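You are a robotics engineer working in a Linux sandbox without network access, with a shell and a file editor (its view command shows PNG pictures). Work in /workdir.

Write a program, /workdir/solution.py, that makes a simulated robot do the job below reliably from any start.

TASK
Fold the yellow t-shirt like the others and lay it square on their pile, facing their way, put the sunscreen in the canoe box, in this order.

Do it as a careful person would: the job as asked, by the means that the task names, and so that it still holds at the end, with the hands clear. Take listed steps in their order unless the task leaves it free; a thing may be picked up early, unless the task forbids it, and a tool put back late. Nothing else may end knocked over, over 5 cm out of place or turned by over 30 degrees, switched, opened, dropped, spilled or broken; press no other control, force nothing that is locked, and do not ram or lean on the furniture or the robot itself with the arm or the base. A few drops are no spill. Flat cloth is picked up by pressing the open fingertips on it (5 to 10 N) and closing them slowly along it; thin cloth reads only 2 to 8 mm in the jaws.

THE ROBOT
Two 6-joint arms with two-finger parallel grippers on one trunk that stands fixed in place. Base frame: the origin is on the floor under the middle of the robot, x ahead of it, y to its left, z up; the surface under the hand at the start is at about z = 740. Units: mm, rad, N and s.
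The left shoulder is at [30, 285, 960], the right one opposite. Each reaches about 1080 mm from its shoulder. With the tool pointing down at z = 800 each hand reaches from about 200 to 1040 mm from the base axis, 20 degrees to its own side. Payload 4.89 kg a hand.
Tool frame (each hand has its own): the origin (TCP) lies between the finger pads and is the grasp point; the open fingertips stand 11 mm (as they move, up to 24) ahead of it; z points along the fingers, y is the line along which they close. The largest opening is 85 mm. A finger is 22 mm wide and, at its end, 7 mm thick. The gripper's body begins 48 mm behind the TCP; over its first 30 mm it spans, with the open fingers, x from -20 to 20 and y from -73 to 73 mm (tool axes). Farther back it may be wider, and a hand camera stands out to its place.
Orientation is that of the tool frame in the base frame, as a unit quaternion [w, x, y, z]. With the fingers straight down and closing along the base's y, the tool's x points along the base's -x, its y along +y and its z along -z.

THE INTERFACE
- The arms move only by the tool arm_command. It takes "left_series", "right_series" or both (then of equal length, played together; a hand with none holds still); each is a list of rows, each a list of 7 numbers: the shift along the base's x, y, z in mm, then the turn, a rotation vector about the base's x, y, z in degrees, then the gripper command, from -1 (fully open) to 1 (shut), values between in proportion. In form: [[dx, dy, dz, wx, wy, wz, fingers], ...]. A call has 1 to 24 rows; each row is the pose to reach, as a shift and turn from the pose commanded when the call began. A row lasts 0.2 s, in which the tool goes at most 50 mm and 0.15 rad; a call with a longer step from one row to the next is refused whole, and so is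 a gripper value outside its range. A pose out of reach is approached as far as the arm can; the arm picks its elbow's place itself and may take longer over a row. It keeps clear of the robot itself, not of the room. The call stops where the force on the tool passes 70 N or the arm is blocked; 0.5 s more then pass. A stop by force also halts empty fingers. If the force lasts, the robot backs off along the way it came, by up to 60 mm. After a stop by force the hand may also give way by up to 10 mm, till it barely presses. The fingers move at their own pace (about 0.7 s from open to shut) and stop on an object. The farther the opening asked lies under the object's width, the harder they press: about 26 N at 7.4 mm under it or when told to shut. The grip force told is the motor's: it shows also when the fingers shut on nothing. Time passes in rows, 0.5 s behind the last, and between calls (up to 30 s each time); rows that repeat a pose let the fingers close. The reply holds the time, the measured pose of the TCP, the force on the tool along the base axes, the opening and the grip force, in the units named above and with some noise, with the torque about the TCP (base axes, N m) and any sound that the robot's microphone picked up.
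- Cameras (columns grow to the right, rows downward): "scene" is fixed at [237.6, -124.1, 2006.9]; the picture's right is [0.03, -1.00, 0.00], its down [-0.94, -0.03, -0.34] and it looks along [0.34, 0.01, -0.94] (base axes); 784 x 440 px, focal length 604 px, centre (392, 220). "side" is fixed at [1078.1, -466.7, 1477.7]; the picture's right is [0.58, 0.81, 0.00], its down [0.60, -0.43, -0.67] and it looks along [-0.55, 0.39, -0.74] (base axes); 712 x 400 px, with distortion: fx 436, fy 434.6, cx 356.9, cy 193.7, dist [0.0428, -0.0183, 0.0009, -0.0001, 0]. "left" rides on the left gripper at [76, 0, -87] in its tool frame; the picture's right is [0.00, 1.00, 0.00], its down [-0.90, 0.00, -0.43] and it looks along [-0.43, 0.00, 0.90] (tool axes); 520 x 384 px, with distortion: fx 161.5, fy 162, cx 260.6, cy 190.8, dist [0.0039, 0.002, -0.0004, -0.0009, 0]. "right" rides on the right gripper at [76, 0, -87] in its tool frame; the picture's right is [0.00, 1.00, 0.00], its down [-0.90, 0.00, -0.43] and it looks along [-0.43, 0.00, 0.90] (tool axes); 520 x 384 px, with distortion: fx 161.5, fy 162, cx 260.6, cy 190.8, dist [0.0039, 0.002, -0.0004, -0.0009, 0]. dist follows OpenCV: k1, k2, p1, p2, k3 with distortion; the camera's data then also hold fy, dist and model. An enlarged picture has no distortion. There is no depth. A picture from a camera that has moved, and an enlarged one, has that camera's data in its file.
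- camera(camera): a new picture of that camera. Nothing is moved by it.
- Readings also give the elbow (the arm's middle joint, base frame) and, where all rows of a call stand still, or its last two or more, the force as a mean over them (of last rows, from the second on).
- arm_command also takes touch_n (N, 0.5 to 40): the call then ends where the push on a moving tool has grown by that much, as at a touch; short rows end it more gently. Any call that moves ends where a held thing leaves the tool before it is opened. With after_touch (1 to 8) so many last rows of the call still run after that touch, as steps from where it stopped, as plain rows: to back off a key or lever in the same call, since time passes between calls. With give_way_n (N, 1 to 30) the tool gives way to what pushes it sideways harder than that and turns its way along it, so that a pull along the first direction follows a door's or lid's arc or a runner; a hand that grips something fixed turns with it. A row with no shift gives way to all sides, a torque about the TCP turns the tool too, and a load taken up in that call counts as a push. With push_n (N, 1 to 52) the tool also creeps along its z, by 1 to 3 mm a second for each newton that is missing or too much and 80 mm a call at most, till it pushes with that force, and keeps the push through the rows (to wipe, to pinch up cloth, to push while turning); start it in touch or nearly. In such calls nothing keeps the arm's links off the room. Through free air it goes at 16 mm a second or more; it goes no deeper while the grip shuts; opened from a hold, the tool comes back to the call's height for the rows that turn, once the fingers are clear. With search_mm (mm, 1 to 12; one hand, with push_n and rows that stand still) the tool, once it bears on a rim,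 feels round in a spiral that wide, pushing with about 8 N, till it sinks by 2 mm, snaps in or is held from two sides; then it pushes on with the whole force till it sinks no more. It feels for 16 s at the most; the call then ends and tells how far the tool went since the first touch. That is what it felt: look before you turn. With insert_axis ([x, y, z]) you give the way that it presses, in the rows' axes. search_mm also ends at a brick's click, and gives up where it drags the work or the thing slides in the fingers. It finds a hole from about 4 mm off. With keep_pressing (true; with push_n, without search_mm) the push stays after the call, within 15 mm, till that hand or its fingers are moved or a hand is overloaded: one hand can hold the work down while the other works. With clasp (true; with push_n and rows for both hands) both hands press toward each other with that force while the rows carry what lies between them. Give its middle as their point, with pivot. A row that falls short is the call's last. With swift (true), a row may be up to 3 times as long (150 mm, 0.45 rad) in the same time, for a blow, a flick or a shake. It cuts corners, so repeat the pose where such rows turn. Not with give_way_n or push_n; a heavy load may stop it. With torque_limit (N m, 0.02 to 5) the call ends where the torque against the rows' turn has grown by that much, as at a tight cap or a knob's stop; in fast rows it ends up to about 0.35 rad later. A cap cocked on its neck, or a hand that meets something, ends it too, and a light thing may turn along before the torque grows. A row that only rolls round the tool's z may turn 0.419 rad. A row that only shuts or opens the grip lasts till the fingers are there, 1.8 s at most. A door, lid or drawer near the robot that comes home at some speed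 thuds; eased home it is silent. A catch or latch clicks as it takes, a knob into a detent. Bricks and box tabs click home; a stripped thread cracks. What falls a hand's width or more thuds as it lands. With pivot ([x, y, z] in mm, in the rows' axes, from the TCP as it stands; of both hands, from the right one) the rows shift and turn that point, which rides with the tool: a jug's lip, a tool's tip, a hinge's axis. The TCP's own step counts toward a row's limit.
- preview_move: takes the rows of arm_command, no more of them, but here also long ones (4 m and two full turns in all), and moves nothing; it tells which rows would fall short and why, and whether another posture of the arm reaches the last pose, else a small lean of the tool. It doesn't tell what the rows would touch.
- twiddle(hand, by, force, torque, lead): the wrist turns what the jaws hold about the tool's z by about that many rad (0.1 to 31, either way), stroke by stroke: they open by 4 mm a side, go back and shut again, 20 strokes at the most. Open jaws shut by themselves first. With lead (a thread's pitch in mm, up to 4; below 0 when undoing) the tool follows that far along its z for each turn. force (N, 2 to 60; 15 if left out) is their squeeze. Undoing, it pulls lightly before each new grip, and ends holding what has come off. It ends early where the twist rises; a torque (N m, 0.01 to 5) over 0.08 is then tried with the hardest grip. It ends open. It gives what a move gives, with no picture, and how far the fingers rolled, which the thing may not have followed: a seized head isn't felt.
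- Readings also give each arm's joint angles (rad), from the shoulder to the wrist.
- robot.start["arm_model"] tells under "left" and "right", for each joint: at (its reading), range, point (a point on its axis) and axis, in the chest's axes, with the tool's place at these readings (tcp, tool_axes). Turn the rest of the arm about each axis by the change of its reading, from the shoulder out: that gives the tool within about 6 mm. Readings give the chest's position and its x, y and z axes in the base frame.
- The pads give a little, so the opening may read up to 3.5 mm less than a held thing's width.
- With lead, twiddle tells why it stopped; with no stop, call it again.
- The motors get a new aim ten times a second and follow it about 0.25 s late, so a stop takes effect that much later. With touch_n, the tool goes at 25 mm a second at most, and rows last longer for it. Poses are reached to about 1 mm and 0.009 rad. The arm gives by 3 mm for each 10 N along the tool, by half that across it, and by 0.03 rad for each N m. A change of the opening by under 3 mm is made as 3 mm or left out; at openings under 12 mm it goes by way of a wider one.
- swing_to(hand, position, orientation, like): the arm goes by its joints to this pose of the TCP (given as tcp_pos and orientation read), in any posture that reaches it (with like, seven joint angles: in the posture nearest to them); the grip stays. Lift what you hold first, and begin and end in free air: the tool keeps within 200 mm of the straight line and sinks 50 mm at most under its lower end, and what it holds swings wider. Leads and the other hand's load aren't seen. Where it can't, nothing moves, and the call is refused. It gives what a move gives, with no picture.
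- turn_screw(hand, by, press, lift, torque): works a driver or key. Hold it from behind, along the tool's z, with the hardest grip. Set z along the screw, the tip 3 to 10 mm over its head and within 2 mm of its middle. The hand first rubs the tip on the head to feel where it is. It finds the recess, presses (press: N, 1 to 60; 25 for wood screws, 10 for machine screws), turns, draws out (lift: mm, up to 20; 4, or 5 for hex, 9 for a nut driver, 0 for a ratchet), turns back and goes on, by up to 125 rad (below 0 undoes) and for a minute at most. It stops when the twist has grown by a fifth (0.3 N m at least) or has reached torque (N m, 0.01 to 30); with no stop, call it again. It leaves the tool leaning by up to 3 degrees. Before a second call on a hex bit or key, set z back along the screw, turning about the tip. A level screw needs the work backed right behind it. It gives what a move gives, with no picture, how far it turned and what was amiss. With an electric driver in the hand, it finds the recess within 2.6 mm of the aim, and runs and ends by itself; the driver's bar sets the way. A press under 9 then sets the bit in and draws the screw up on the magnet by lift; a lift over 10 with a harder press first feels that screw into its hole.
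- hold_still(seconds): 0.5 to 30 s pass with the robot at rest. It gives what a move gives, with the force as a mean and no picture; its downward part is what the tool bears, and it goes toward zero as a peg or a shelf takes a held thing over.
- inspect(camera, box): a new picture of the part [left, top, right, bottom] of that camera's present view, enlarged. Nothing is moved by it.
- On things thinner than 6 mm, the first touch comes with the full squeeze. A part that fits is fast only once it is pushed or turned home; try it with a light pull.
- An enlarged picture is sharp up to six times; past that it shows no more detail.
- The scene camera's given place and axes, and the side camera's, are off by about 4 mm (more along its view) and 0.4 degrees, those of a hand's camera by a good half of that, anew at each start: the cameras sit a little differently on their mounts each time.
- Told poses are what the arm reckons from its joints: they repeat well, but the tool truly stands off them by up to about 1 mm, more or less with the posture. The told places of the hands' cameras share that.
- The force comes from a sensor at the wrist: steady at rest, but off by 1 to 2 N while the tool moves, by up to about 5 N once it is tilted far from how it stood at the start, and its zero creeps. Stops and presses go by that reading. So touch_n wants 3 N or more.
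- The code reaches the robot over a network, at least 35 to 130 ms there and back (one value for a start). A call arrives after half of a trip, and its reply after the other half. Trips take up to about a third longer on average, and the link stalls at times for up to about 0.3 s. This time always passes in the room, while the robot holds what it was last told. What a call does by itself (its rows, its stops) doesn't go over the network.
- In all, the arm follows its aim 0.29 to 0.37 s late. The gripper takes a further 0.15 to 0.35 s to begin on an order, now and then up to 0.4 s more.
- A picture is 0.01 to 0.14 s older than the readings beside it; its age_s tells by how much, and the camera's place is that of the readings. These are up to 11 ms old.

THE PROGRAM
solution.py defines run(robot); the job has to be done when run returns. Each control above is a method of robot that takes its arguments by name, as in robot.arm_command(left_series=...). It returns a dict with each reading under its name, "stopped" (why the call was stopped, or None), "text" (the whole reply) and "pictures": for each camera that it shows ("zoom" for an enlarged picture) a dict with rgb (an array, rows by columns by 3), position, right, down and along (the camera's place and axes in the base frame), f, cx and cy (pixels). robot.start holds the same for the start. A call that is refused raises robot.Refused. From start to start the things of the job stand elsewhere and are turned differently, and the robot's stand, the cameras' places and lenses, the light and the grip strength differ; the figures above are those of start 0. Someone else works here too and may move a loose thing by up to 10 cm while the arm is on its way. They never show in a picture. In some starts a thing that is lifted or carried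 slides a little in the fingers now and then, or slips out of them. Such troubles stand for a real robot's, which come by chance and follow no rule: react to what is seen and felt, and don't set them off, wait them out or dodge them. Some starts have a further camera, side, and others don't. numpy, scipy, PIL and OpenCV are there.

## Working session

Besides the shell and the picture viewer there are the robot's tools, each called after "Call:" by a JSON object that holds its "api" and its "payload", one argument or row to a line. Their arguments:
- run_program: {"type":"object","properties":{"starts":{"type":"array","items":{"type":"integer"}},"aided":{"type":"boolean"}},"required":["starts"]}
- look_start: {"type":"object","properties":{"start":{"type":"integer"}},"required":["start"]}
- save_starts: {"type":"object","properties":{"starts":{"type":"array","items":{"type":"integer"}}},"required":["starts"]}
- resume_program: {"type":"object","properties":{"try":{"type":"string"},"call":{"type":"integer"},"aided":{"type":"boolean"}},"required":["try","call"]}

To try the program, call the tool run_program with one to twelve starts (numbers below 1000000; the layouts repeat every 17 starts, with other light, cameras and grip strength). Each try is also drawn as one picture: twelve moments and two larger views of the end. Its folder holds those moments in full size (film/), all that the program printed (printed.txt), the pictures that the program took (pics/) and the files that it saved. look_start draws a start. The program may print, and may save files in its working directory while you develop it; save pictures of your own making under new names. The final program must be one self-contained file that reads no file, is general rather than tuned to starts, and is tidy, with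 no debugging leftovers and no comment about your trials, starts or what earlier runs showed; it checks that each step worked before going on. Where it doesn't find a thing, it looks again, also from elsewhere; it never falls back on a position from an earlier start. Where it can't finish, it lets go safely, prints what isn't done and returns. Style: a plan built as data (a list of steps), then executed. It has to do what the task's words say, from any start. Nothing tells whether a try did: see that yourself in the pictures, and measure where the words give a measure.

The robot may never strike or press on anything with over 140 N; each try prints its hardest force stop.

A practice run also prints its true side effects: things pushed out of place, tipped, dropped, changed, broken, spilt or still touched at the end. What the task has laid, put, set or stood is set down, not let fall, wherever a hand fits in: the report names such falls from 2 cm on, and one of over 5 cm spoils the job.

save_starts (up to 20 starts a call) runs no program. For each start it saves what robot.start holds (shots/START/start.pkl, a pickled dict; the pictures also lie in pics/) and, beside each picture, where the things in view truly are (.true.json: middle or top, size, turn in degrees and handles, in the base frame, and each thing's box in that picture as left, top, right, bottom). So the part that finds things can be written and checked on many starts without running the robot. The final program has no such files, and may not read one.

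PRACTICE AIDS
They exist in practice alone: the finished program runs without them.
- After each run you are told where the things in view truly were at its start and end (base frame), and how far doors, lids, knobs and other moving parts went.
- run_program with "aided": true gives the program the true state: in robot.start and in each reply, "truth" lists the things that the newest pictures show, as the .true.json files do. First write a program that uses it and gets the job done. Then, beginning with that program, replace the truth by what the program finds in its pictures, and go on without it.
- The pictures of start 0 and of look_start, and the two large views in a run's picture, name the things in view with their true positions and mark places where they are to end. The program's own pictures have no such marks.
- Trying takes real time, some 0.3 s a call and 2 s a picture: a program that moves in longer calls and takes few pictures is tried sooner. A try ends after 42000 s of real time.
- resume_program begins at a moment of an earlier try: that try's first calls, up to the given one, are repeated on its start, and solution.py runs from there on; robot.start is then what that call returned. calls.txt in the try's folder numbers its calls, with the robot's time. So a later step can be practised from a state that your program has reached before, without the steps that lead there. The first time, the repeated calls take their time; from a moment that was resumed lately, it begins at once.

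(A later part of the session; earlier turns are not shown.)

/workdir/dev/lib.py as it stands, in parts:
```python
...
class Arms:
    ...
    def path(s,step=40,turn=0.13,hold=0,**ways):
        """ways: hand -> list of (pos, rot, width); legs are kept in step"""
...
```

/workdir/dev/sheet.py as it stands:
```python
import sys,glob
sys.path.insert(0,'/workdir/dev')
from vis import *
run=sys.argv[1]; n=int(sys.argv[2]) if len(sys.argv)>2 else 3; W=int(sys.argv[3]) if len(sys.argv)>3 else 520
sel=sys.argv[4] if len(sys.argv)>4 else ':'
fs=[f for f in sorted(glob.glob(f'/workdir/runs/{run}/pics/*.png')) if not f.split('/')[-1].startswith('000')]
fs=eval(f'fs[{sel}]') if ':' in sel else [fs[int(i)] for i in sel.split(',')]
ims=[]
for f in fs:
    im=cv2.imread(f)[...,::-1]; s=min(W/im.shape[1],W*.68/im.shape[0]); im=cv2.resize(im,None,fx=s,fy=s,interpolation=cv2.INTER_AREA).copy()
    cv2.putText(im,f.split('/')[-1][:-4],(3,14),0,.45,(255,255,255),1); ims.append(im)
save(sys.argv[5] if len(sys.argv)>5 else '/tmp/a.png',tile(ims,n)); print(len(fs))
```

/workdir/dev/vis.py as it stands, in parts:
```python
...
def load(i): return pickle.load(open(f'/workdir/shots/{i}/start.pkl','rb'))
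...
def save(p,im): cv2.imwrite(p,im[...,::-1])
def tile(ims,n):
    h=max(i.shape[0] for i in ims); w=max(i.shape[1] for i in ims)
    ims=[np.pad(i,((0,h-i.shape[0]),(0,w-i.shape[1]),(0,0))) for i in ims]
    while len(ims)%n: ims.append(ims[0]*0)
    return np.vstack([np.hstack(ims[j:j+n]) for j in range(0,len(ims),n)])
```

View /tmp/a.png

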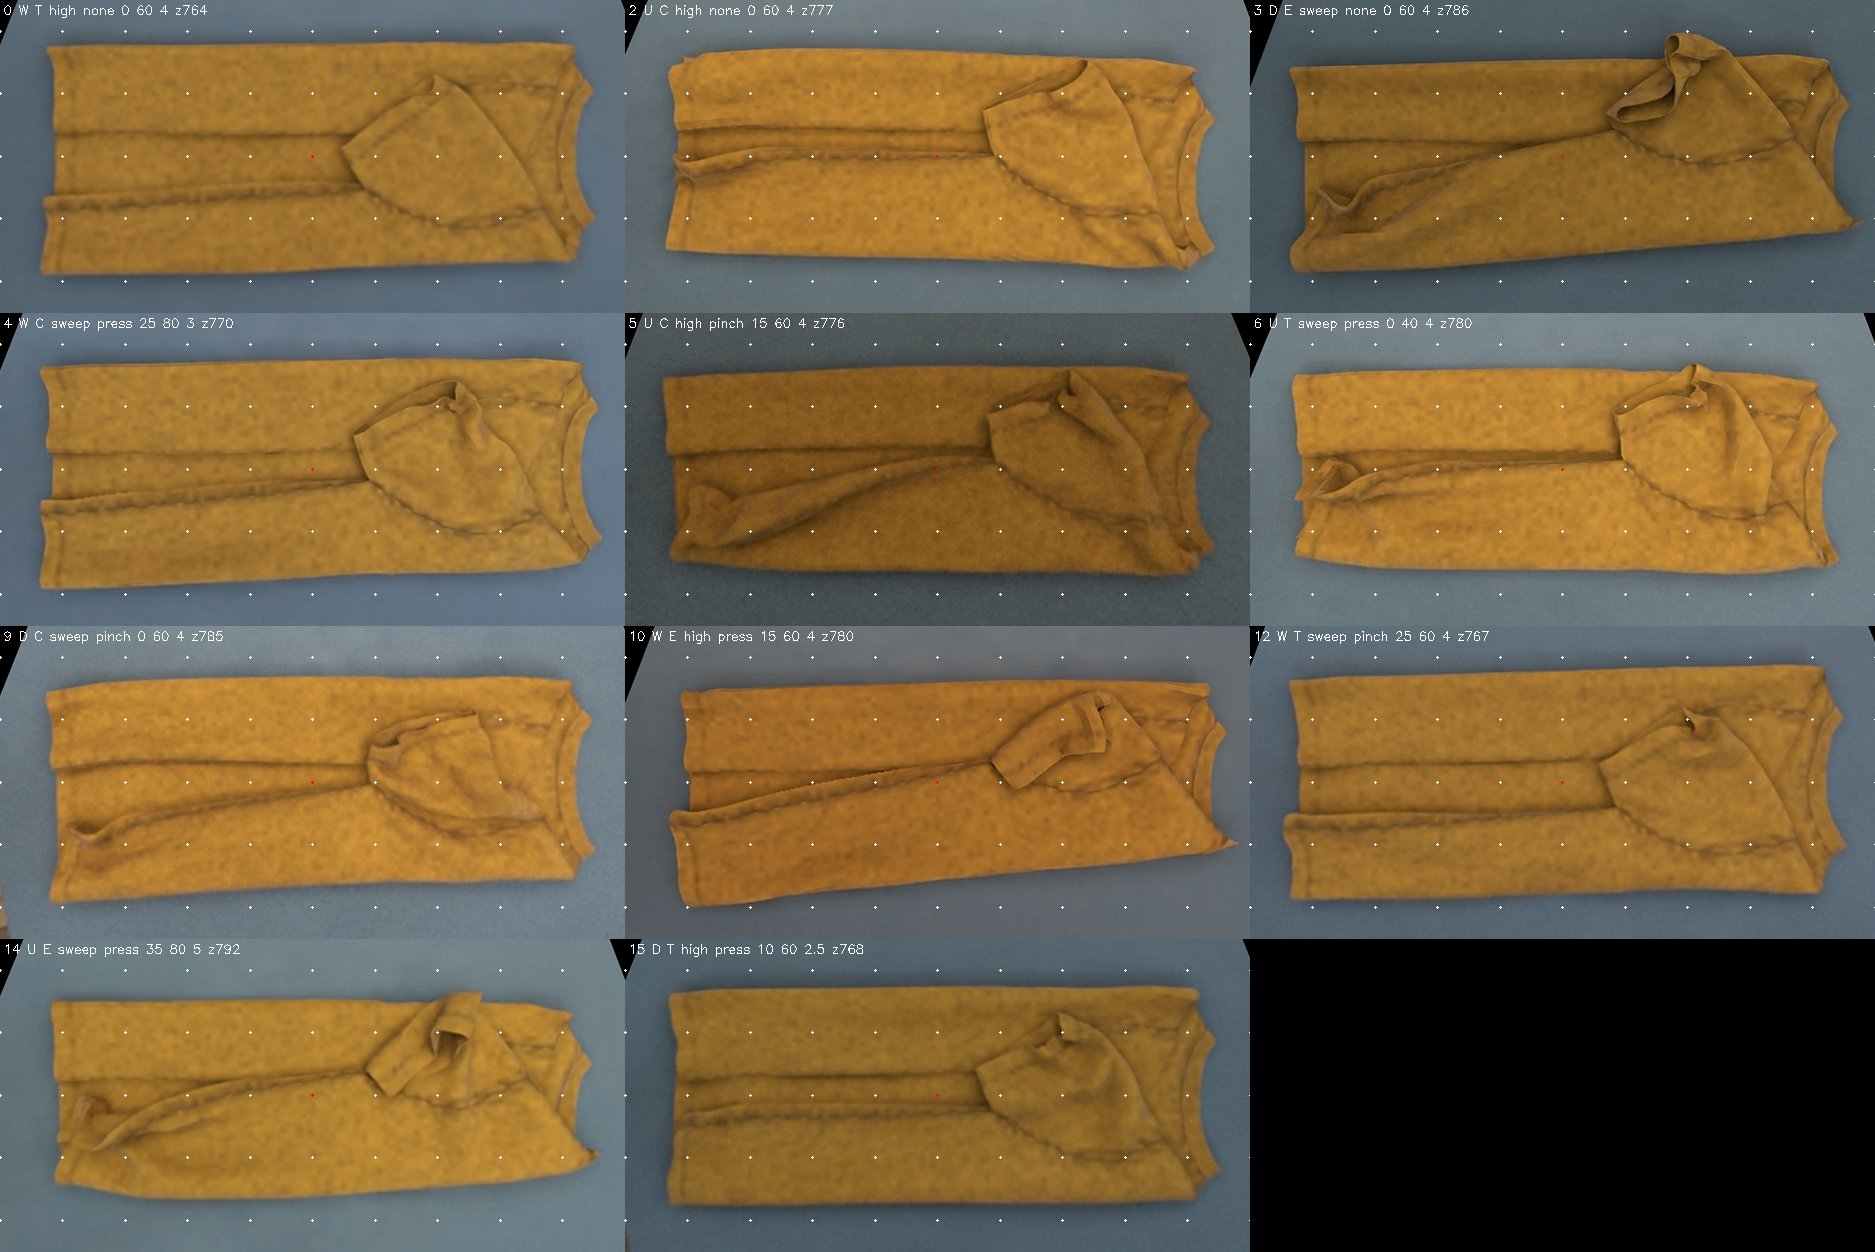

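View /tmp/b.png

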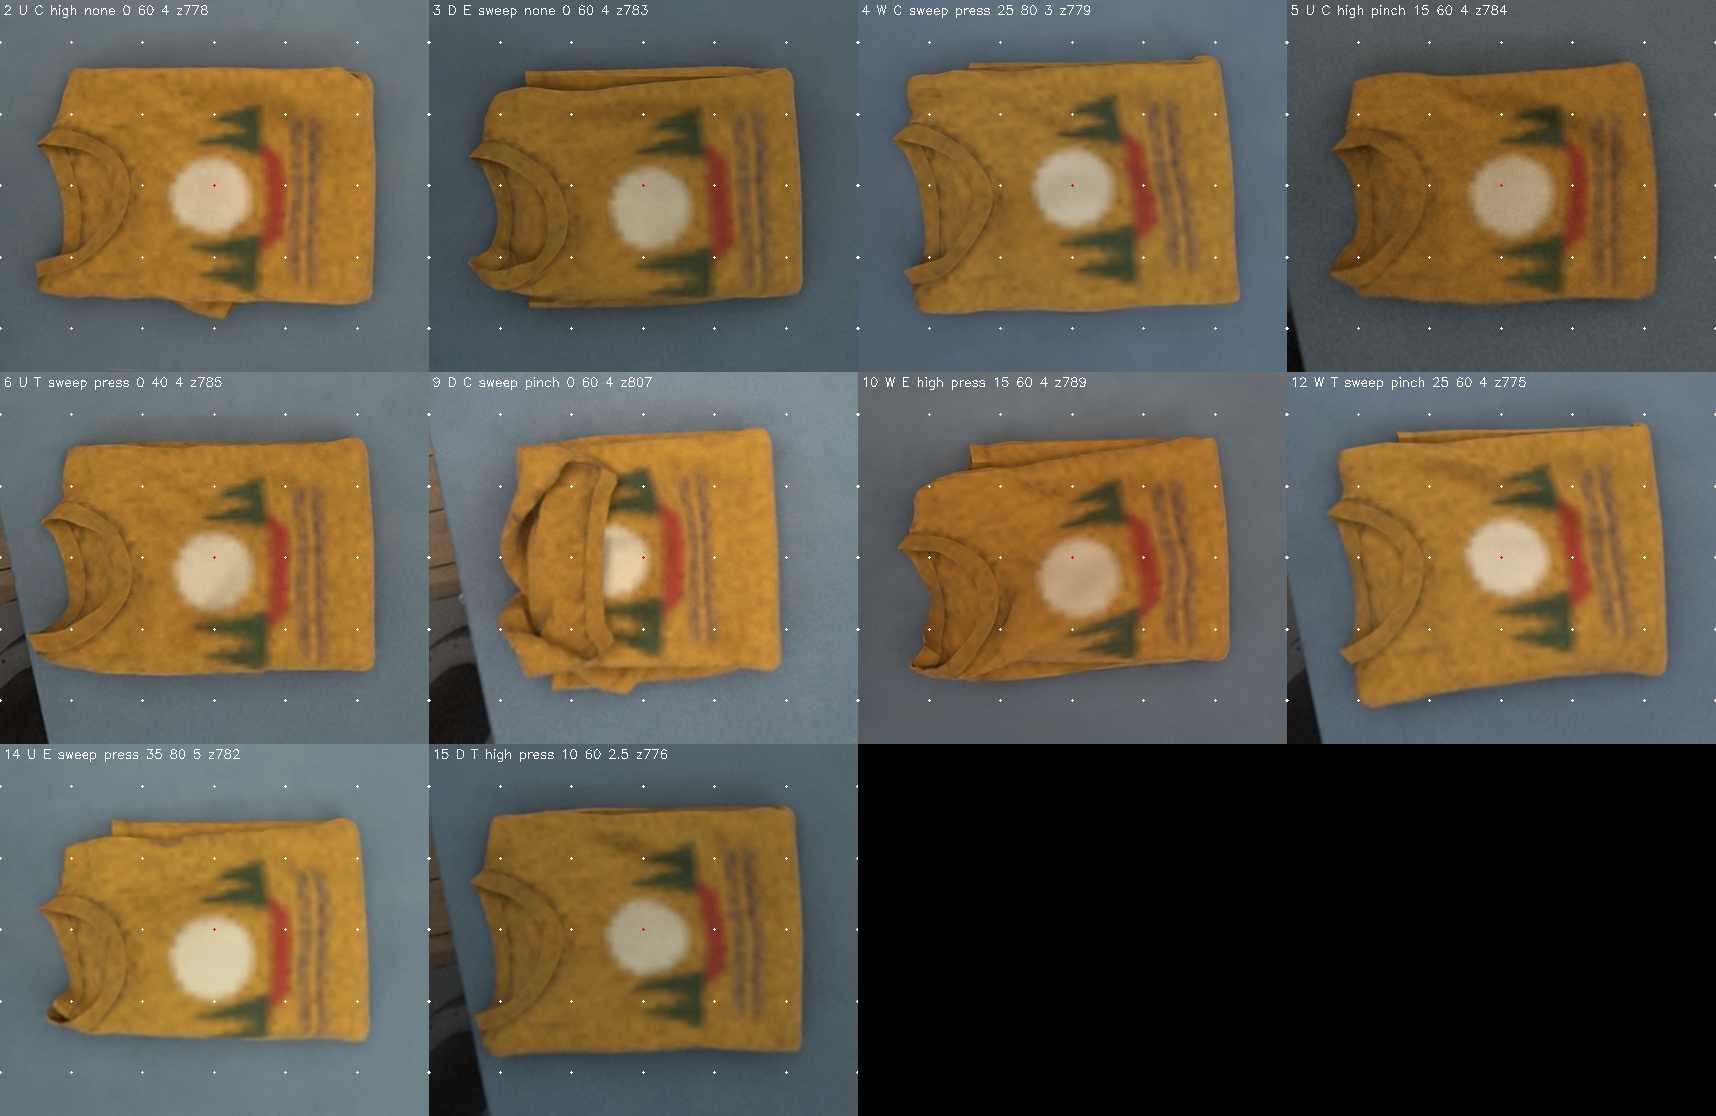

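View /tmp/c.png

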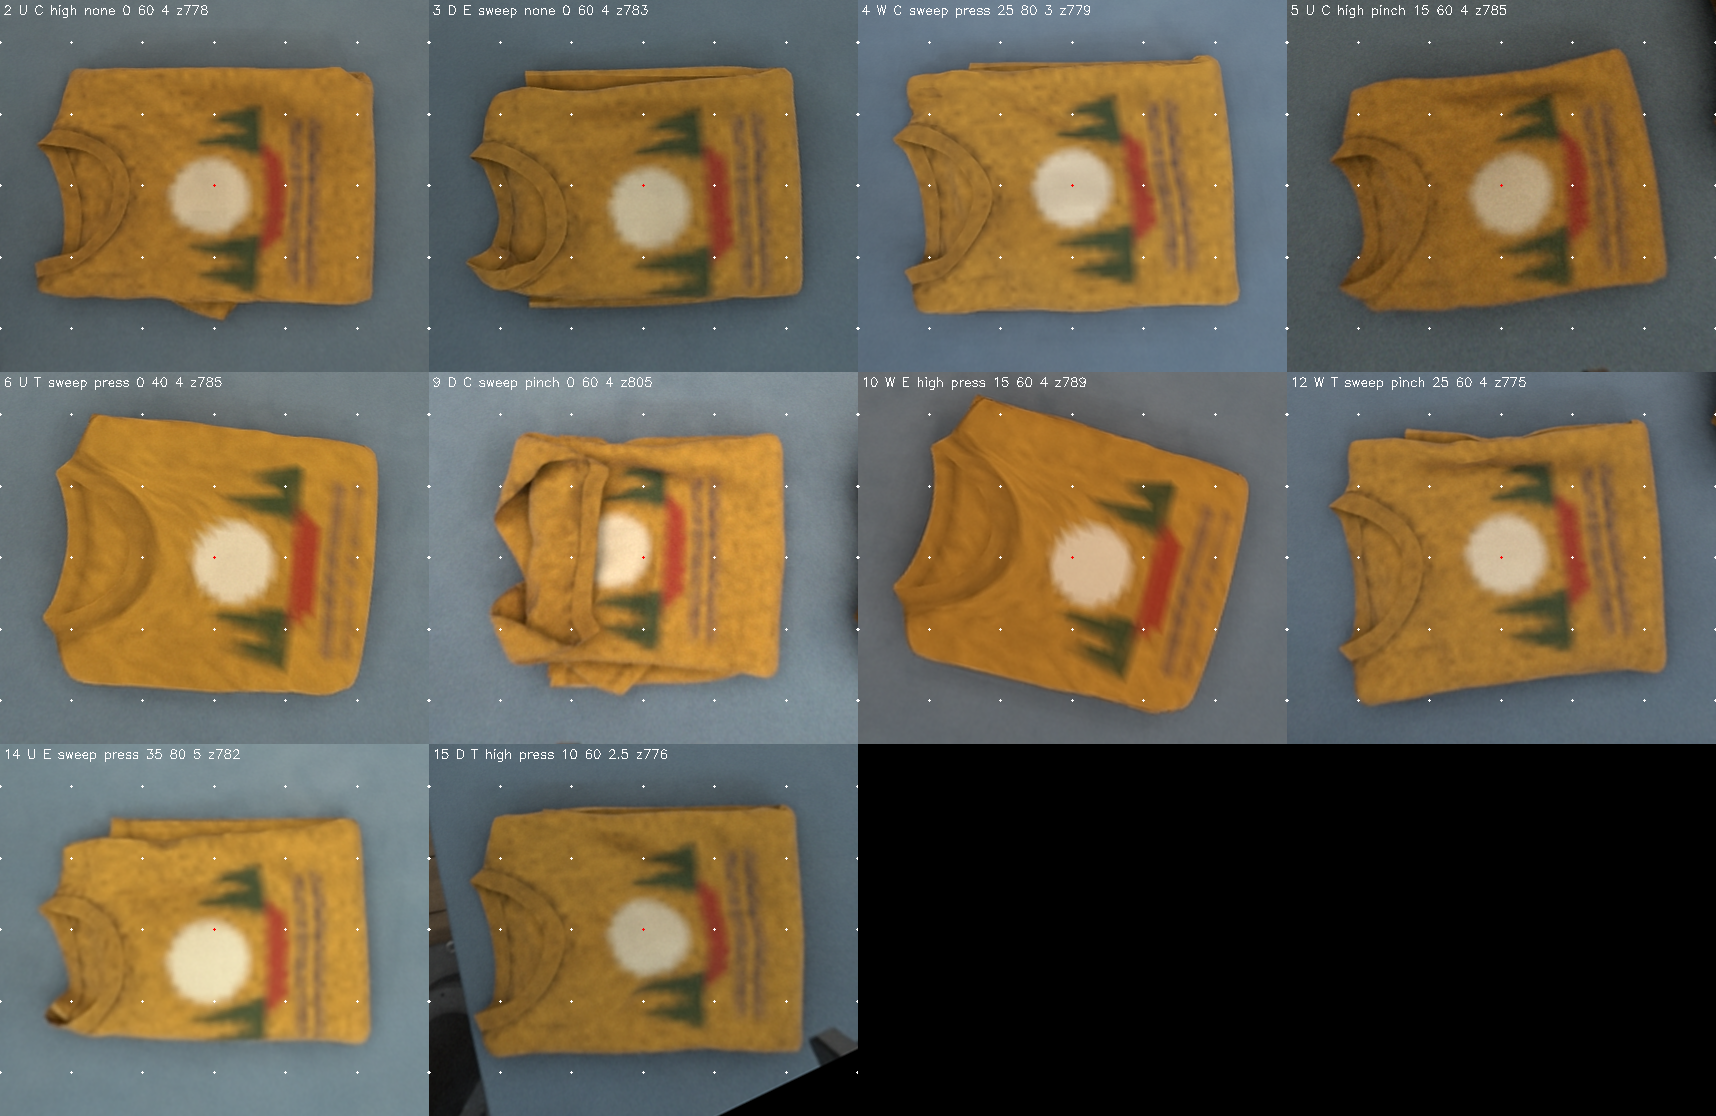

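View /tmp/d.png

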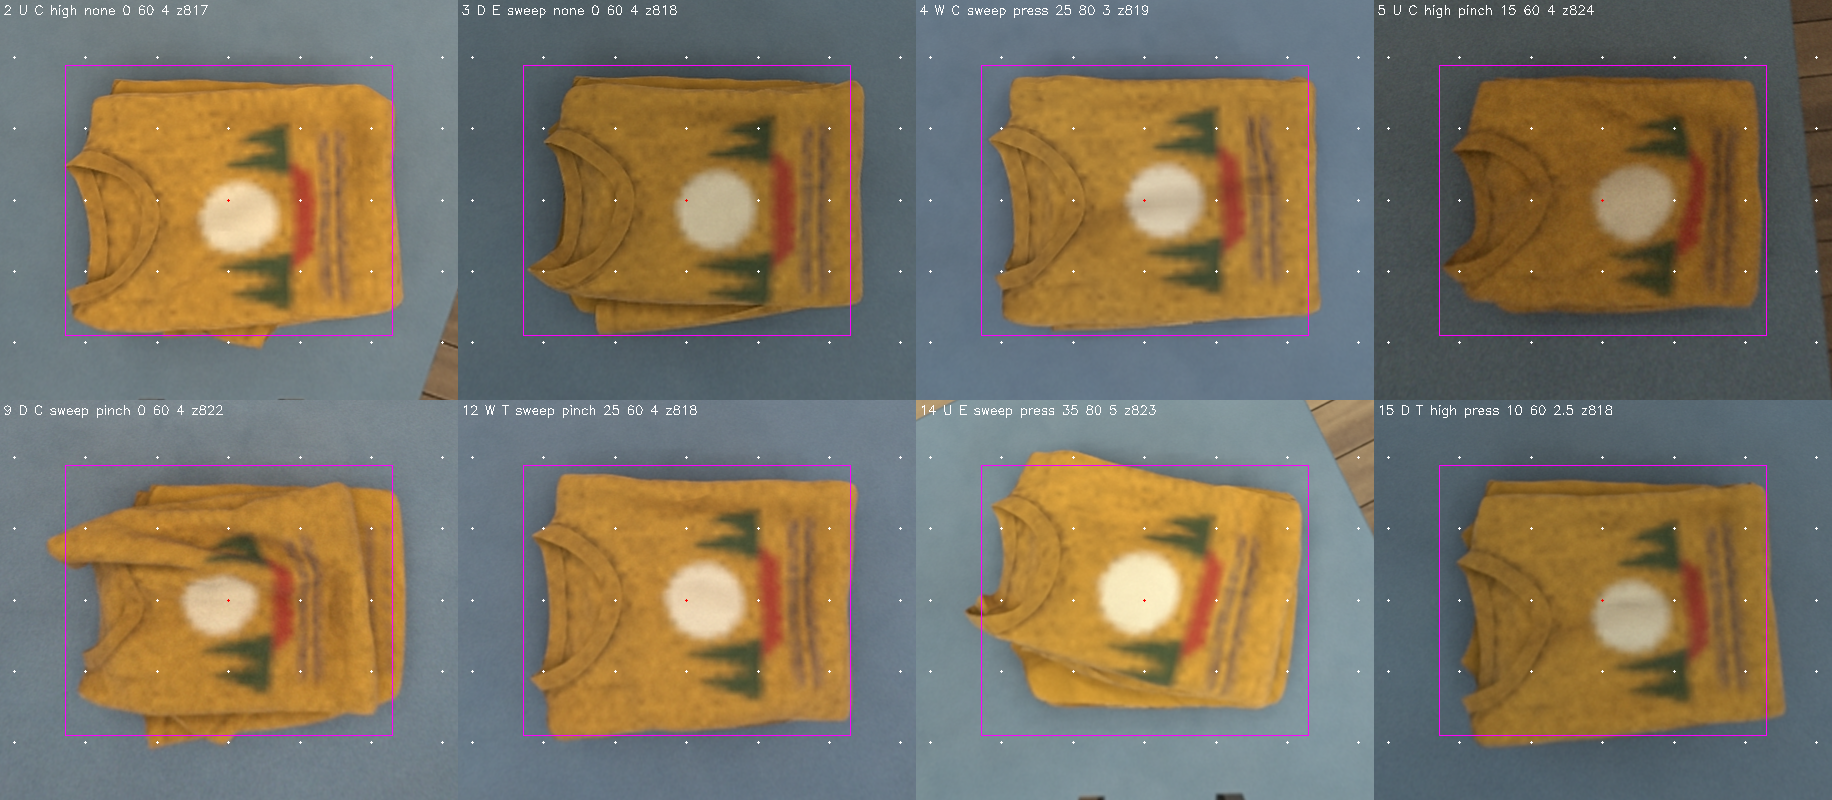

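```bash
cd /workdir; for s in 9 12 15; do echo "== $s"; sed -n '/STEP fold_in_half/,/STEP box_sun/p' runs/013_start$s/log.txt | sed -E 's/(FOUND \w+ \[[^]]*\] [0-9]+).*/\1/' | cut -c1-150; done; tail -1 runs/013_start12/log.txt | cut -c1-1500
```

```text
== 9
STEP fold_in_half 913
  t=86.1   | r (600 -199) h179 y136 F[0, 1, 0] w29.9 g0 
  t=93.6   | l (565 232) h229 y-102 F[0, 0, 0] w30.3 g0 
FOUND shirt [564.2, 279.0] 69233
  block [569.6, 278.7] -10.5 435.9 165.1
  t=97.3   | l (757 309) h82 y-100 F[0, 0, 0] w41.1 g0 | r (734 182) h82 y79 F[0, 0, 0] w40.1 g0 
  t=99.3   | l (757 309) h8 y-100 F[0, 0, 0] w38.4 g0 | r (733 182) h8 y79 F[0, 0, 0] w40.1 g0 
  t=100.3 {'push_n': 7}  | l (757 308) h3 y-100 F[0, 1, 2] w38.4 g0 | r (734 182) h4 y79 F[-1, -1, 2] w40.1 g1 
  t=102.4 {'push_n': 7}  | l (740 312) h4 y-100 F[2, -2, 6] w4.8 g36 | r (717 185) h5 y79 F[2, 0, 7] w6.1 g16 
  t=108.9   | l (396 378) h71 y-100 F[0, -1, 0] w4.4 g36 | r (373 247) h71 y79 F[0, 1, 0] w4.8 g36 
  t=111.4   | l (388 380) h137 y-100 F[0, 0, -1] w26.5 g0 | r (364 248) h136 y79 F[0, 0, 0] w25.5 g0 
STEP line_up 1229
  t=114.8   | r (599 -199) h180 y79 F[0, 0, 0] w25.5 g0 
  t=117.7   | l (800 512) h210 y-29 F[-1, 0, 0] w26.5 g0 
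FOUND pile [764.5, 533.7] 37087
  block [762.0, 534.3] -13.4 221.3 178.9
  t=120.7   | l (405 262) h191 y-100 F[0, 0, 0] w26.5 g0 
FOUND shirt [430.0, 303.3] 30769
  block [425.8, 304.0] -7.4 196.9 169.6
  t=124.7   | l (438 382) h86 y-7 F[-1, 0, 0] w45.6 g0 
  t=126.1   | l (437 383) h12 y-7 F[-1, 0, 0] w45.6 g0 
  t=127.3 {'push_n': 7}  | l (437 383) h7 y-7 F[0, 0, 0] w45.6 g0 
  t=130.0 {'push_n': 7}  | l (435 362) h7 y-7 F[-1, 0, 5] w3.7 g36 
  t=134.0   | l (513 655) h21 y-13 F[0, -1, -1] w3.7 g36 
  t=136.5   | l (514 655) h87 y-13 F[0, 0, -1] w29.6 g0 
STEP lay_on_pile 1458
  t=139.5   | l (486 552) h190 y-103 F[0, 0, -1] w29.6 g0 
FOUND shirt [498.8, 589.2] 31805
  block [494.7, 589.2] -12.2 202.6 168.4
  t=141.2   | l (581 572) h87 y-102 F[0, 0, 0] w44.9 g0 
  t=142.5   | l (581 572) h12 y-102 F[0, 0, 1] w44.9 g0 
  t=143.6 {'push_n': 7}  | l (580 573) h9 y-102 F[0, 0, 1] w44.9 g0 
  t=145.6 {'push_n': 7}  | l (560 577) h7 y-102 F[1, 0, 4] w5.4 g27 
  t=150.0   | l (839 517) h55 y-103 F[-1, 0, 0] w5.4 g28 
  t=152.7   | l (839 517) h119 y-103 F[0, 0, -1] w29.6 g0 
STEP check_pile 1636
  t=154.1   | l (752 494) h242 y-103 F[0, 0, -1] w29.6 g0 
FOUND shirt [769.0, 530.3] 37325
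  block [758.1, 529.3] -6.6 253.9 165.1
stack [-2.7, -5.7] 253.9 165.1 6.8
STEP box_sunscreen 1638
== 12
STEP fold_in_half 762
  t=76.7   | r (600 -199) h180 y182 F[0, 0, 0] w30.4 g0 
  t=80.0   | l (531 223) h228 y-100 F[-1, 1, -1] w30.4 g0 
FOUND shirt [532.9, 260.4] 75772
  block [533.0, 260.9] -10.3 449.2 176.4
  t=83.8   | l (728 297) h83 y-100 F[-1, 0, -1] w39.3 g0 | r (703 158) h82 y79 F[0, 0, 0] w39.3 g0 
  t=85.3   | l (728 296) h7 y-100 F[0, 0, 0] w39.3 g0 | r (703 158) h8 y79 F[0, 0, 1] w39.3 g0 
  t=86.4 {'push_n': 7}  | l (727 296) h3 y-99 F[0, 0, 1] w39.3 g0 | r (703 159) h3 y79 F[0, 0, 3] w39.3 g1 
  t=89.3 {'push_n': 7}  | l (710 299) h3 y-100 F[2, 1, 8] w4.8 g42 | r (685 162) h4 y80 F[-1, 0, 8] w2.7 g17 
  t=96.0   | l (368 363) h71 y-100 F[0, 0, 0] w4.8 g41 | r (341 222) h71 y79 F[0, 1, 0] w2.7 g16 
  t=98.6   | l (359 365) h136 y-100 F[0, 1, -2] w25.6 g0 | r (333 223) h136 y79 F[0, 1, 0] w25.6 g0 
STEP line_up 1096
  t=102.2   | r (599 -200) h179 y79 F[0, 0, 0] w25.6 g0 
  t=105.1   | l (786 528) h218 y-30 F[0, 0, -1] w25.6 g0 
FOUND pile [751.8, 548.6] 36977
  block [749.2, 549.0] -8.0 221.1 178.6
  t=108.4   | l (375 242) h190 y-99 F[-1, 1, -1] w25.6 g0 
FOUND shirt [397.6, 283.5] 38022
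  block [395.5, 284.5] -6.5 229.1 174.8
  t=112.6   | l (418 362) h87 y-6 F[0, -1, 0] w44.7 g0 
  t=114.0   | l (418 361) h12 y-6 F[0, 1, 0] w44.7 g0 
  t=115.2 {'push_n': 7}  | l (417 361) h8 y-6 F[0, 1, 0] w44.7 g0 
  t=118.0 {'push_n': 7}  | l (416 340) h7 y-6 F[-1, 2, 6] w5.2 g28 
  t=121.0   | l (485 519) h21 y-8 F[0, 0, -1] w5.2 g28 
  t=123.7   | l (485 519) h86 y-8 F[0, 0, -1] w30.0 g0 
STEP lay_on_pile 1304
  t=126.9   | l (456 416) h191 y-97 F[0, 1, -1] w30.0 g0 
FOUND shirt [464.2, 452.9] 37235
  block [461.7, 454.0] -6.5 227.2 172.9
  t=128.6   | l (565 480) h86 y-96 F[-1, 1, -1] w45.6 g0 
  t=130.0   | l (565 479) h12 y-96 F[0, 0, -1] w45.6 g0 
  t=131.2 {'push_n': 7}  | l (564 480) h6 y-96 F[1, 0, -1] w45.6 g0 
  t=133.3 {'push_n': 7}  | l (544 482) h7 y-96 F[2, -1, 6] w8.4 g38 
  t=138.3   | l (845 573) h61 y-97 F[-1, 1, 0] w8.4 g37 
  t=141.0   | l (844 573) h126 y-97 F[-1, 1, -1] w30.4 g0 
STEP check_pile 1551
  t=142.6   | l (744 510) h250 y-97 F[0, 1, 0] w30.4 g0 
FOUND shirt [754.7, 548.7] 36266
  block [754.6, 548.9] -7.6 228.2 172.3
stack [5.4, 0.7] 228.2 172.3 0.4
STEP box_sunscreen 1553
== 15
STEP fold_in_half 879
  t=86.1   | r (600 -199) h180 y181 F[0, 1, 0] w30.0 g0 
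  t=93.7   | l (565 231) h230 y-102 F[-1, 0, 0] w30.4 g0 
FOUND shirt [566.7, 273.0] 72376
  block [570.3, 272.5] -11.7 440.4 171.1
  t=98.2   | l (760 301) h82 y-101 F[0, 0, 0] w40.4 g0 | r (734 168) h83 y78 F[0, 0, 0] w40.0 g0 
  t=99.6   | l (761 302) h8 y-101 F[-1, 0, 0] w40.4 g0 | r (733 170) h7 y77 F[0, 1, 0] w40.0 g0 
  t=100.7 {'push_n': 7}  | l (761 302) h3 y-101 F[-1, 1, 1] w40.4 g0 | r (734 169) h3 y77 F[-1, 1, 2] w40.0 g1 
  t=102.8 {'push_n': 7}  | l (744 305) h3 y-101 F[0, -2, 6] w3.6 g32 | r (717 173) h3 y77 F[3, 1, 7] w3.6 g12 
  t=109.3   | l (403 378) h72 y-101 F[0, -1, 0] w3.6 g32 | r (376 241) h71 y77 F[0, 1, 0] w3.2 g10 
  t=112.8   | l (394 380) h137 y-101 F[0, 0, 0] w26.4 g0 | r (366 243) h136 y78 F[-1, 0, 0] w26.4 g0 
STEP line_up 1189
  t=116.3   | r (600 -199) h179 y77 F[0, 0, 0] w26.4 g0 
  t=119.0   | l (780 535) h215 y-29 F[0, 0, -1] w26.4 g0 
FOUND pile [744.7, 557.8] 37083
  block [742.3, 557.1] 13.7 221.3 178.8
  t=122.1   | l (407 259) h190 y-101 F[0, 0, 0] w26.4 g0 
FOUND shirt [432.0, 300.0] 36032
  block [428.0, 301.3] -10.7 228.4 166.9
  t=124.4   | l (488 352) h35 y-139 F[0, 0, 0] w60.4 g0 
  t=125.8 {'push_n': 2.5}  | l (488 352) h32 y-139 F[0, 1, 0] w60.4 g0 
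  t=128.3 {'push_n': 2.5}  | l (523 517) h24 y-114 F[0, 0, 0] w60.4 g0 
  t=129.7   | l (523 517) h99 y-114 F[0, 0, -1] w60.4 g0 
STEP lay_on_pile 1203
  t=131.6   | l (500 401) h191 y-76 F[0, 0, 0] w60.4 g0 
  t=133.2   | l (429 281) h190 y-76 F[0, 0, 0] w60.4 g0 
FOUND shirt [430.8, 299.5] 36256
  block [426.0, 301.0] -10.7 230.5 168.0
  t=134.9   | l (534 331) h86 y-100 F[-1, 0, 0] w45.2 g0 
  t=136.2   | l (535 330) h12 y-100 F[-1, 0, 0] w45.2 g0 
  t=137.4 {'push_n': 7}  | l (533 331) h7 y-100 F[-1, 0, 0] w45.2 g0 
  t=140.1 {'push_n': 7}  | l (514 335) h7 y-100 F[1, -1, 5] w9.6 g31 
  t=146.8   | l (822 627) h61 y-76 F[0, -1, 0] w9.2 g29 
  t=149.5   | l (822 627) h126 y-76 F[-1, 0, -1] w30.0 g0 
STEP check_pile 1520
  t=151.2   | l (751 518) h246 y-76 F[-1, 1, 0] w30.0 g0 
FOUND shirt [754.4, 554.8] 37143
  block [754.9, 556.1] 15.4 224.4 175.9
stack [12.0, -3.9] 224.4 175.9 1.7
STEP box_sunscreen 1522
END {"yellow t-shirt": {"centre": [766.0, 545.0, 795.0], "corners": [[676.0, 654.0, 793.0], [649.0, 469.0, 801.0], [851.0, 449.0, 786.0], [881.0, 609.0, 797.0]], "top_z": 818.0, "own_corners": [[677.0, 533.0, 792.0], [700.0, 575.0, 788.0], [710.0, 501.0, 807.0], [724.0, 524.0, 799.0]], "lies_open": 0.27, "neck": [650.0, 560.0, 783.0]}, "canoe box": {"centre": [782.0, -200.0, 767.0], "size": [150.0, 110.0, 55.0], "yaw": 93.0, "tilt": 0, "foot_top_z": [740.0, 795.0]}, "sunscreen": {"centre": [898.0, -146.0, 789.0], "size": [38.0, 38.0, 98.0], "yaw": -101.0, "tilt": 0, "foot_top_z": [740.0, 838.0]}, "folded yellow t-shirt": {"centre": [749.0, 552.0, 771.0], "size": [189.0, 229.0, 21.0], "yaw": 81.0, "tilt": 0, "foot_top_z": [761.0, 782.0]}}
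```

```bash
cd /workdir; for s in 0 2 3 4 5 6 9 10 12 14 15; do echo "== $s"; sed -n '/STEP fold_in_half/,/STEP line_up/p' runs/013_start$s/log.txt | grep -E "push_n|AGAIN|h7[0-9] |h[0-9] .* g[1-9]" | grep -vE "w(39|40|38|41)\." | sed -E "s/\{'push_n': 7\}/P/; s/\([0-9 -]+\) //g; s/y-?[0-9]+ //g" | cut -c1-110; done; ls runs/013_start0 runs/013_start0/film
```

```text
== 0
  t=88.1 P  | l h3 F[-1, 0, 9] w6.4 g8 | r h4 F[-1, 0, 9] w4.0 g8 
  t=95.8   | l h5 F[-1, 0, 2] w3.5 g26 | r h6 F[0, 0, 0] w2.9 g7 
  t=102.5   | r h7 F[0, 0, 0] w2.9 g5 
  t=109.4   | l h72 F[-1, 1, 0] w3.5 g26 | r h71 F[0, 0, 0] w2.9 g4 
== 2
  t=101.0 P  | l h3 F[0, 0, 8] w4.4 g25 | r h4 F[2, 0, 7] w4.1 g7 
  t=108.7   | r h6 F[1, 0, 2] w3.7 g7 
  t=115.5   | r h6 F[0, 1, 2] w5.9 g2 
AGAIN the fingers did not get hold of the shirt
  t=132.2 P  | l h3 F[1, -1, 6] w4.8 g25 | r h4 F[2, 0, 8] w7.0 g7 
  t=139.9   | r h6 F[0, 0, 2] w4.4 g5 
  t=146.7   | r h6 F[0, 0, 1] w3.7 g8 
  t=153.4   | l h72 F[-1, 0, 0] w4.4 g25 | r h71 F[0, 0, 0] w3.7 g8 
== 3
  t=107.8 P  | l h3 F[1, -1, 7] w3.9 g42 | r h4 F[-1, 0, 7] w4.7 g42 
  t=114.7   | l h71 F[0, 0, 0] w3.9 g42 | r h72 F[-1, 1, 0] w4.7 g42 
== 4
  t=92.7 P  | l h3 F[0, 0, 9] w4.0 g40 | r h4 F[3, 1, 7] w4.0 g40 
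  t=99.3   | l h71 F[0, -2, -1] w4.0 g40 | r h71 F[1, 1, 0] w3.6 g40 
== 5
  t=131.7 P  | l h4 F[0, -2, 8] w4.4 g22 | r h5 F[0, 0, 6] w4.1 g21 
  t=138.3   | l h72 F[0, -1, 0] w4.1 g21 | r h72 F[0, 1, 0] w3.7 g21 
== 6
  t=99.4 P  | l h4 F[1, -1, 8] w3.5 g39 | r h4 F[2, -1, 7] w3.5 g40 
  t=105.9   | l h71 F[0, -1, 0] w3.5 g40 | r h72 F[1, 1, 0] w3.5 g39 
== 9
  t=102.4 P  | l h4 F[2, -2, 6] w4.8 g36 | r h5 F[2, 0, 7] w6.1 g16 
  t=108.9   | l h71 F[0, -1, 0] w4.4 g36 | r h71 F[0, 1, 0] w4.8 g36 
== 10
  t=90.6 P  | l h4 F[2, -1, 7] w3.2 g45 | r h5 F[1, 0, 6] w3.6 g45 
  t=97.4   | l h72 F[0, -1, 0] w3.2 g45 | r h71 F[0, 1, 0] w3.2 g45 
== 12
  t=89.3 P  | l h3 F[2, 1, 8] w4.8 g42 | r h4 F[-1, 0, 8] w2.7 g17 
  t=96.0   | l h71 F[0, 0, 0] w4.8 g41 | r h71 F[0, 1, 0] w2.7 g16 
== 14
  t=101.6 P  | l h3 F[0, 0, 8] w4.8 g13 | r h4 F[2, 1, 8] w4.8 g30 
  t=108.2   | l h72 F[0, -1, 0] w4.8 g12 | r h72 F[1, 1, 0] w4.3 g29 
== 15
  t=102.8 P  | l h3 F[0, -2, 6] w3.6 g32 | r h3 F[3, 1, 7] w3.6 g12 
  t=109.3   | l h72 F[0, -1, 0] w3.6 g32 | r h71 F[0, 1, 0] w3.2 g10 
runs/013_start0:
calls.txt
film
film.png
log.txt
pics
printed.txt
solution.py

runs/013_start0/film:
00_0s.png
01_11s.png
02_18s.png
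03_31s.png
04_36s.png
05_51s.png
06_59s.png
07_75s.png
08_83s.png
09_96s.png
10_103s.png
11_109s.png
```

```bash
cd /workdir; python dev/sheet.py 013_start12 4 400 -12: /tmp/a.png; python - <<'E'
import json
L=json.load(open('/workdir/dev/layouts.json'))
for i,v in L.items(): print(i,v['box']['centre'][:2],v['box']['yaw'],v['bottle']['centre'][:2],v['shirt']['centre'][:2])
import pickle
s=pickle.load(open('/workdir/shots/3/start.pkl','rb'))
for t in json.load(open('/workdir/shots/3/pics/000_scene.true.json')): print(str(t)[:200])
E
```

```text
12
0 [642.0, -328.0] 67.0 [809.0, -384.0] [712.0, 75.0]
1 [640.0, -336.0] 116.0 [861.0, -320.0] [757.0, 36.0]
2 [648.0, -282.0] 84.0 [871.0, -297.0] [623.0, 131.0]
3 [583.0, -265.0] 168.0 [845.0, -298.0] [680.0, 74.0]
4 [640.0, -203.0] 79.0 [798.0, -317.0] [677.0, 131.0]
5 [749.0, -275.0] 82.0 [857.0, -145.0] [761.0, 128.0]
6 [793.0, -311.0] 137.0 [866.0, -50.0] [782.0, 145.0]
7 [722.0, -338.0] 57.0 [862.0, -310.0] [711.0, 76.0]
8 [642.0, -264.0] 53.0 [814.0, -218.0] [659.0, 127.0]
9 [702.0, -264.0] 80.0 [878.0, -295.0] [782.0, 145.0]
10 [686.0, -182.0] 99.0 [830.0, -222.0] [701.0, 140.0]
11 [643.0, -234.0] 78.0 [885.0, -176.0] [682.0, 145.0]
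12 [782.0, -200.0] 93.0 [898.0, -146.0] [752.0, 120.0]
13 [713.0, -243.0] 86.0 [915.0, -194.0] [721.0, 121.0]
14 [562.0, -265.0] 116.0 [790.0, -114.0] [621.0, 131.0]
15 [928.0, -329.0] 95.0 [800.0, -82.0] [778.0, 130.0]
16 [673.0, -278.0] 109.0 [864.0, -102.0] [634.0, 132.0]
time_s
things
```

View /tmp/a.png

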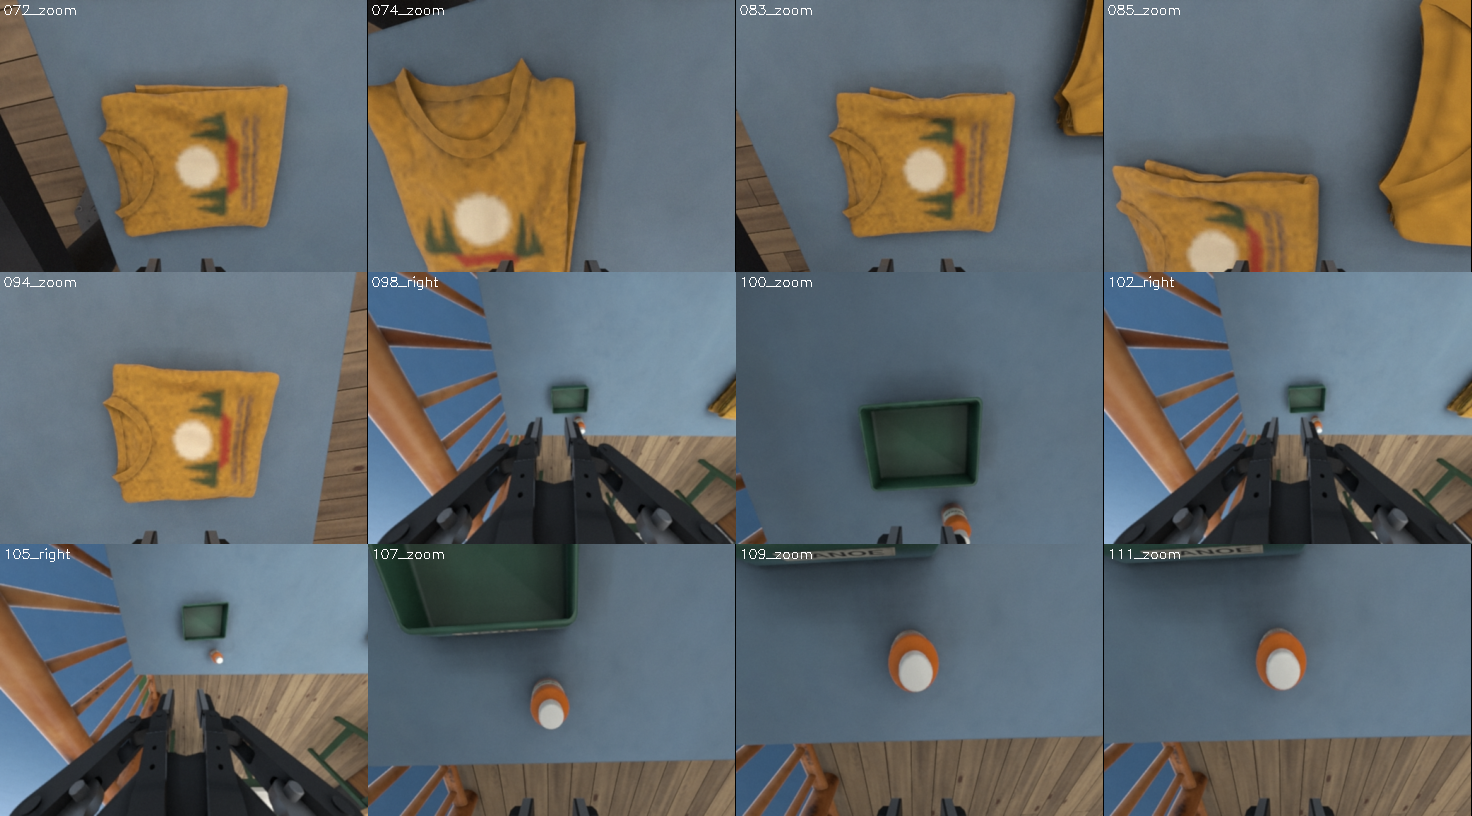

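```bash
cd /workdir; python - <<'E'
import json,sys
sys.path.insert(0,'dev')
from vis import *
for t in json.load(open('/workdir/shots/3/pics/000_scene.true.json'))['things']: print(str(t)[:220])
save('/tmp/a.png',tile([load(i)['pictures']['scene']['rgb'] for i in (3,6,15,14)],2))
E
cat dev/world.py
```

```text
{'name': 'yellow t-shirt', 'centre': [680.0, 74.0, 742.0], 'corners': [[892.0, 265.0, 742.0], [539.0, 313.0, 743.0], [593.0, -189.0, 743.0], [928.0, -66.0, 742.0]], 'top_z': 748.0, 'own_corners': [[928.0, -66.0, 742.0], 
{'name': 'sunscreen', 'centre': [845.0, -298.0, 789.0], 'size': [38.0, 38.0, 98.0], 'yaw': -3.0, 'tilt': 0, 'foot_top_z': [740.0, 838.0], 'box': [209, 363, 246, 391]}
{'name': 'camp box', 'top': [583.0, -265.0, 744.0], 'size': [142.0, 102.0], 'yaw': 168.0}
{'name': 'canoe box', 'centre': [583.0, -265.0, 767.0], 'size': [150.0, 110.0, 55.0], 'yaw': 168.0, 'tilt': 0, 'foot_top_z': [740.0, 795.0], 'box': [263, 183, 367, 292]}
{'name': 'folded yellow t-shirt', 'centre': [666.0, 519.0, 771.0], 'size': [189.0, 229.0, 21.0], 'yaw': 98.0, 'tilt': 0, 'foot_top_z': [761.0, 782.0], 'box': [717, 397, 784, 440]}
{'name': 'folded yellow t-shirt', 'centre': [666.0, 511.0, 750.0], 'size': [189.0, 229.0, 21.0], 'yaw': 95.0, 'tilt': 0, 'foot_top_z': [738.0, 762.0], 'box': [707, 399, 718, 440]}
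"""fake robot + painted world, to run the whole plan offline"""
import sys,json,os; sys.path.insert(0,'/workdir/dev'); os.chdir('/tmp')
import numpy as np, cv2, fake, vis
L=json.load(open('/workdir/dev/layouts.json'))
TAB=(100,118,132);YEL=(215,160,50);ORA=(200,90,25);WH=(225,220,210);GR=(30,60,45)
def rot(a): a=np.radians(a); return np.array([[np.cos(a),np.sin(a)],[-np.sin(a),np.cos(a)]])
def poly(pts,o,a,h): p=np.array(pts,float)@rot(a)+o[:2]; return np.c_[p,np.full(len(p),740+h)]
def rect(l,w): return [(-l/2,-w/2),(l/2,-w/2),(l/2,w/2),(-l/2,w/2)]
def disc(r,u=0): return [(u+r*np.cos(t),r*np.sin(t)) for t in np.arange(0,6.28,.3)]
HALF=[(12,0),(0,52),(42,165),(100,252),(184,197),(172,166),(446,166)]
class World(fake.Fake):
    def __init__(s,i):
        super().__init__(i); s.l=l=L[str(i)]; t=l['shirt']; n=np.array(t['neck'][:2]); d=np.mean(t['own_corners'][:2],0)[:2]-n; a=np.degrees(np.arctan2(d[1],d[0]))
        s.start=dict(s.start,truth=[t,l['box']]); s.near={0:249,1:285,5:241,6:291,7:241,9:291,12:241,13:291,15:291}.get(i,191); s.left={0:750,1:708,3:750,7:745}.get(i,798)
        s.shirt=poly(HALF+[(u,-v) for u,v in HALF[::-1]],n-12*d/np.linalg.norm(d),a,3)
    def shapes(s):
        l=s.l; C,pa=np.array(l['pile']['centre']),l['pile']['yaw']-90; b=np.array(l['bottle']['centre'])
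        return [(TAB,poly(rect(750,1300),np.array([s.near+375,s.left-650]),0,0)),(YEL,poly(rect(220,178),C,pa,31)),(WH,poly(disc(27,15),C,pa,40)),(GR,poly(disc(14,70),C,pa,40)),(YEL,s.shirt),
          (GR,poly(rect(150,110),np.array(l['box']['centre']),l['box']['yaw'],55))]+[(ORA,poly(disc(19),b,0,h)) for h in range(0,76,5)]+[(WH,poly(disc(12),b,0,h)) for h in (80,86,92,98)]
    def render(s,h,box):
        p,R=s.pr(h); k=520/(box[2]-box[0])
        c=dict(position=p+R.apply([76,0,-87]),right=R.apply([0,1,0]),down=R.apply([-.9027,0,-.4302]),along=R.apply([-.4302,0,.9027]),f=161.5*k,cx=(260-box[0])*k,cy=(191-box[1])*k)
        im=np.full((int((box[3]-box[1])*k),520,3),(110,90,65),np.uint8)
        for col,P in s.shapes():
            P=np.vstack([np.linspace(a,b,12) for a,b in zip(P,np.roll(P,-1,0))]); P=P[(P-c['position'])@c['along']>30]
            if len(P)>2: cv2.fillPoly(im,[np.round(vis.project(c,P)*16).astype(np.int32)],col,cv2.LINE_AA,4)
        return dict(c,rgb=im)
    def camera(s,camera): return dict(s.r,pictures={camera:s.render(camera,[0,0,520,384])})
    def inspect(s,camera,box): return dict(s.r,pictures={'zoom':s.render(camera,box)})
    def arm_command(s,**kw):
        r=super().arm_command(**kw)
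        if s.tag=='box_sunscreen' and r['right_width']<37: r['right_width']=37
        return r
    def hook(s,name,job):
        s.tag=name; c=job.cloth
        if name=='fold_side':
            e=c.at(3,135); s.shirt=poly([(-215,0),(205,0),(225,-40),(215,-90),(225,-140),(180,-235),(120,-325),(45,-280),(45,-245),(-215,-258)],e,c.heading-1,5)
        if name=='fold_in_half': s.shirt=poly(rect(440,182),c.at(10,0),c.heading,8)
        if name in('line_up','lay_on_pile'):
            s.shirt=poly(rect(224,182),c.origin,c.heading,22)
        if name=='check_pile': s.shirt=poly(rect(224,182),c.origin,c.heading,60)
if __name__=='__main__':
    src=open(sys.argv[1]).read()
    for i in (eval(sys.argv[2]) if len(sys.argv)>2 else range(17)):
        g={}; exec(compile(src,sys.argv[1],'exec'),g); w=World(i); paths=[]
        tp=g['towing_path']
        def spy(start,goal,grip,sp):
            P,H=tp(start,goal,grip,sp); C,pa=np.array(w.l['pile']['centre'][:2]),w.l['pile']['yaw']-90
            gap=1e3
            for p,h in zip(P,H):
                c=p-grip@rot(h); R=poly(rect(224,182),c,h,0)[:,:2]; R=np.vstack([np.linspace(a,b,15) for a,b in zip(R,np.roll(R,-1,0))])
                q=np.abs((R-C)@rot(pa).T)-[114,95]; gap=min(gap,np.linalg.norm(np.maximum(q,0),axis=1).min())
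            paths.append('from %s to %s grip %s n%d head %d..%d gap %d'%(start.origin.round(),goal.origin.round(),grip.round(),len(P),H.min(),H.max(),gap)); return P,H
        g['towing_path']=spy
        g['run'](w,w.hook); print(i,'t=%d'%w.t,w.report(),*paths,sep='\n   ')
```

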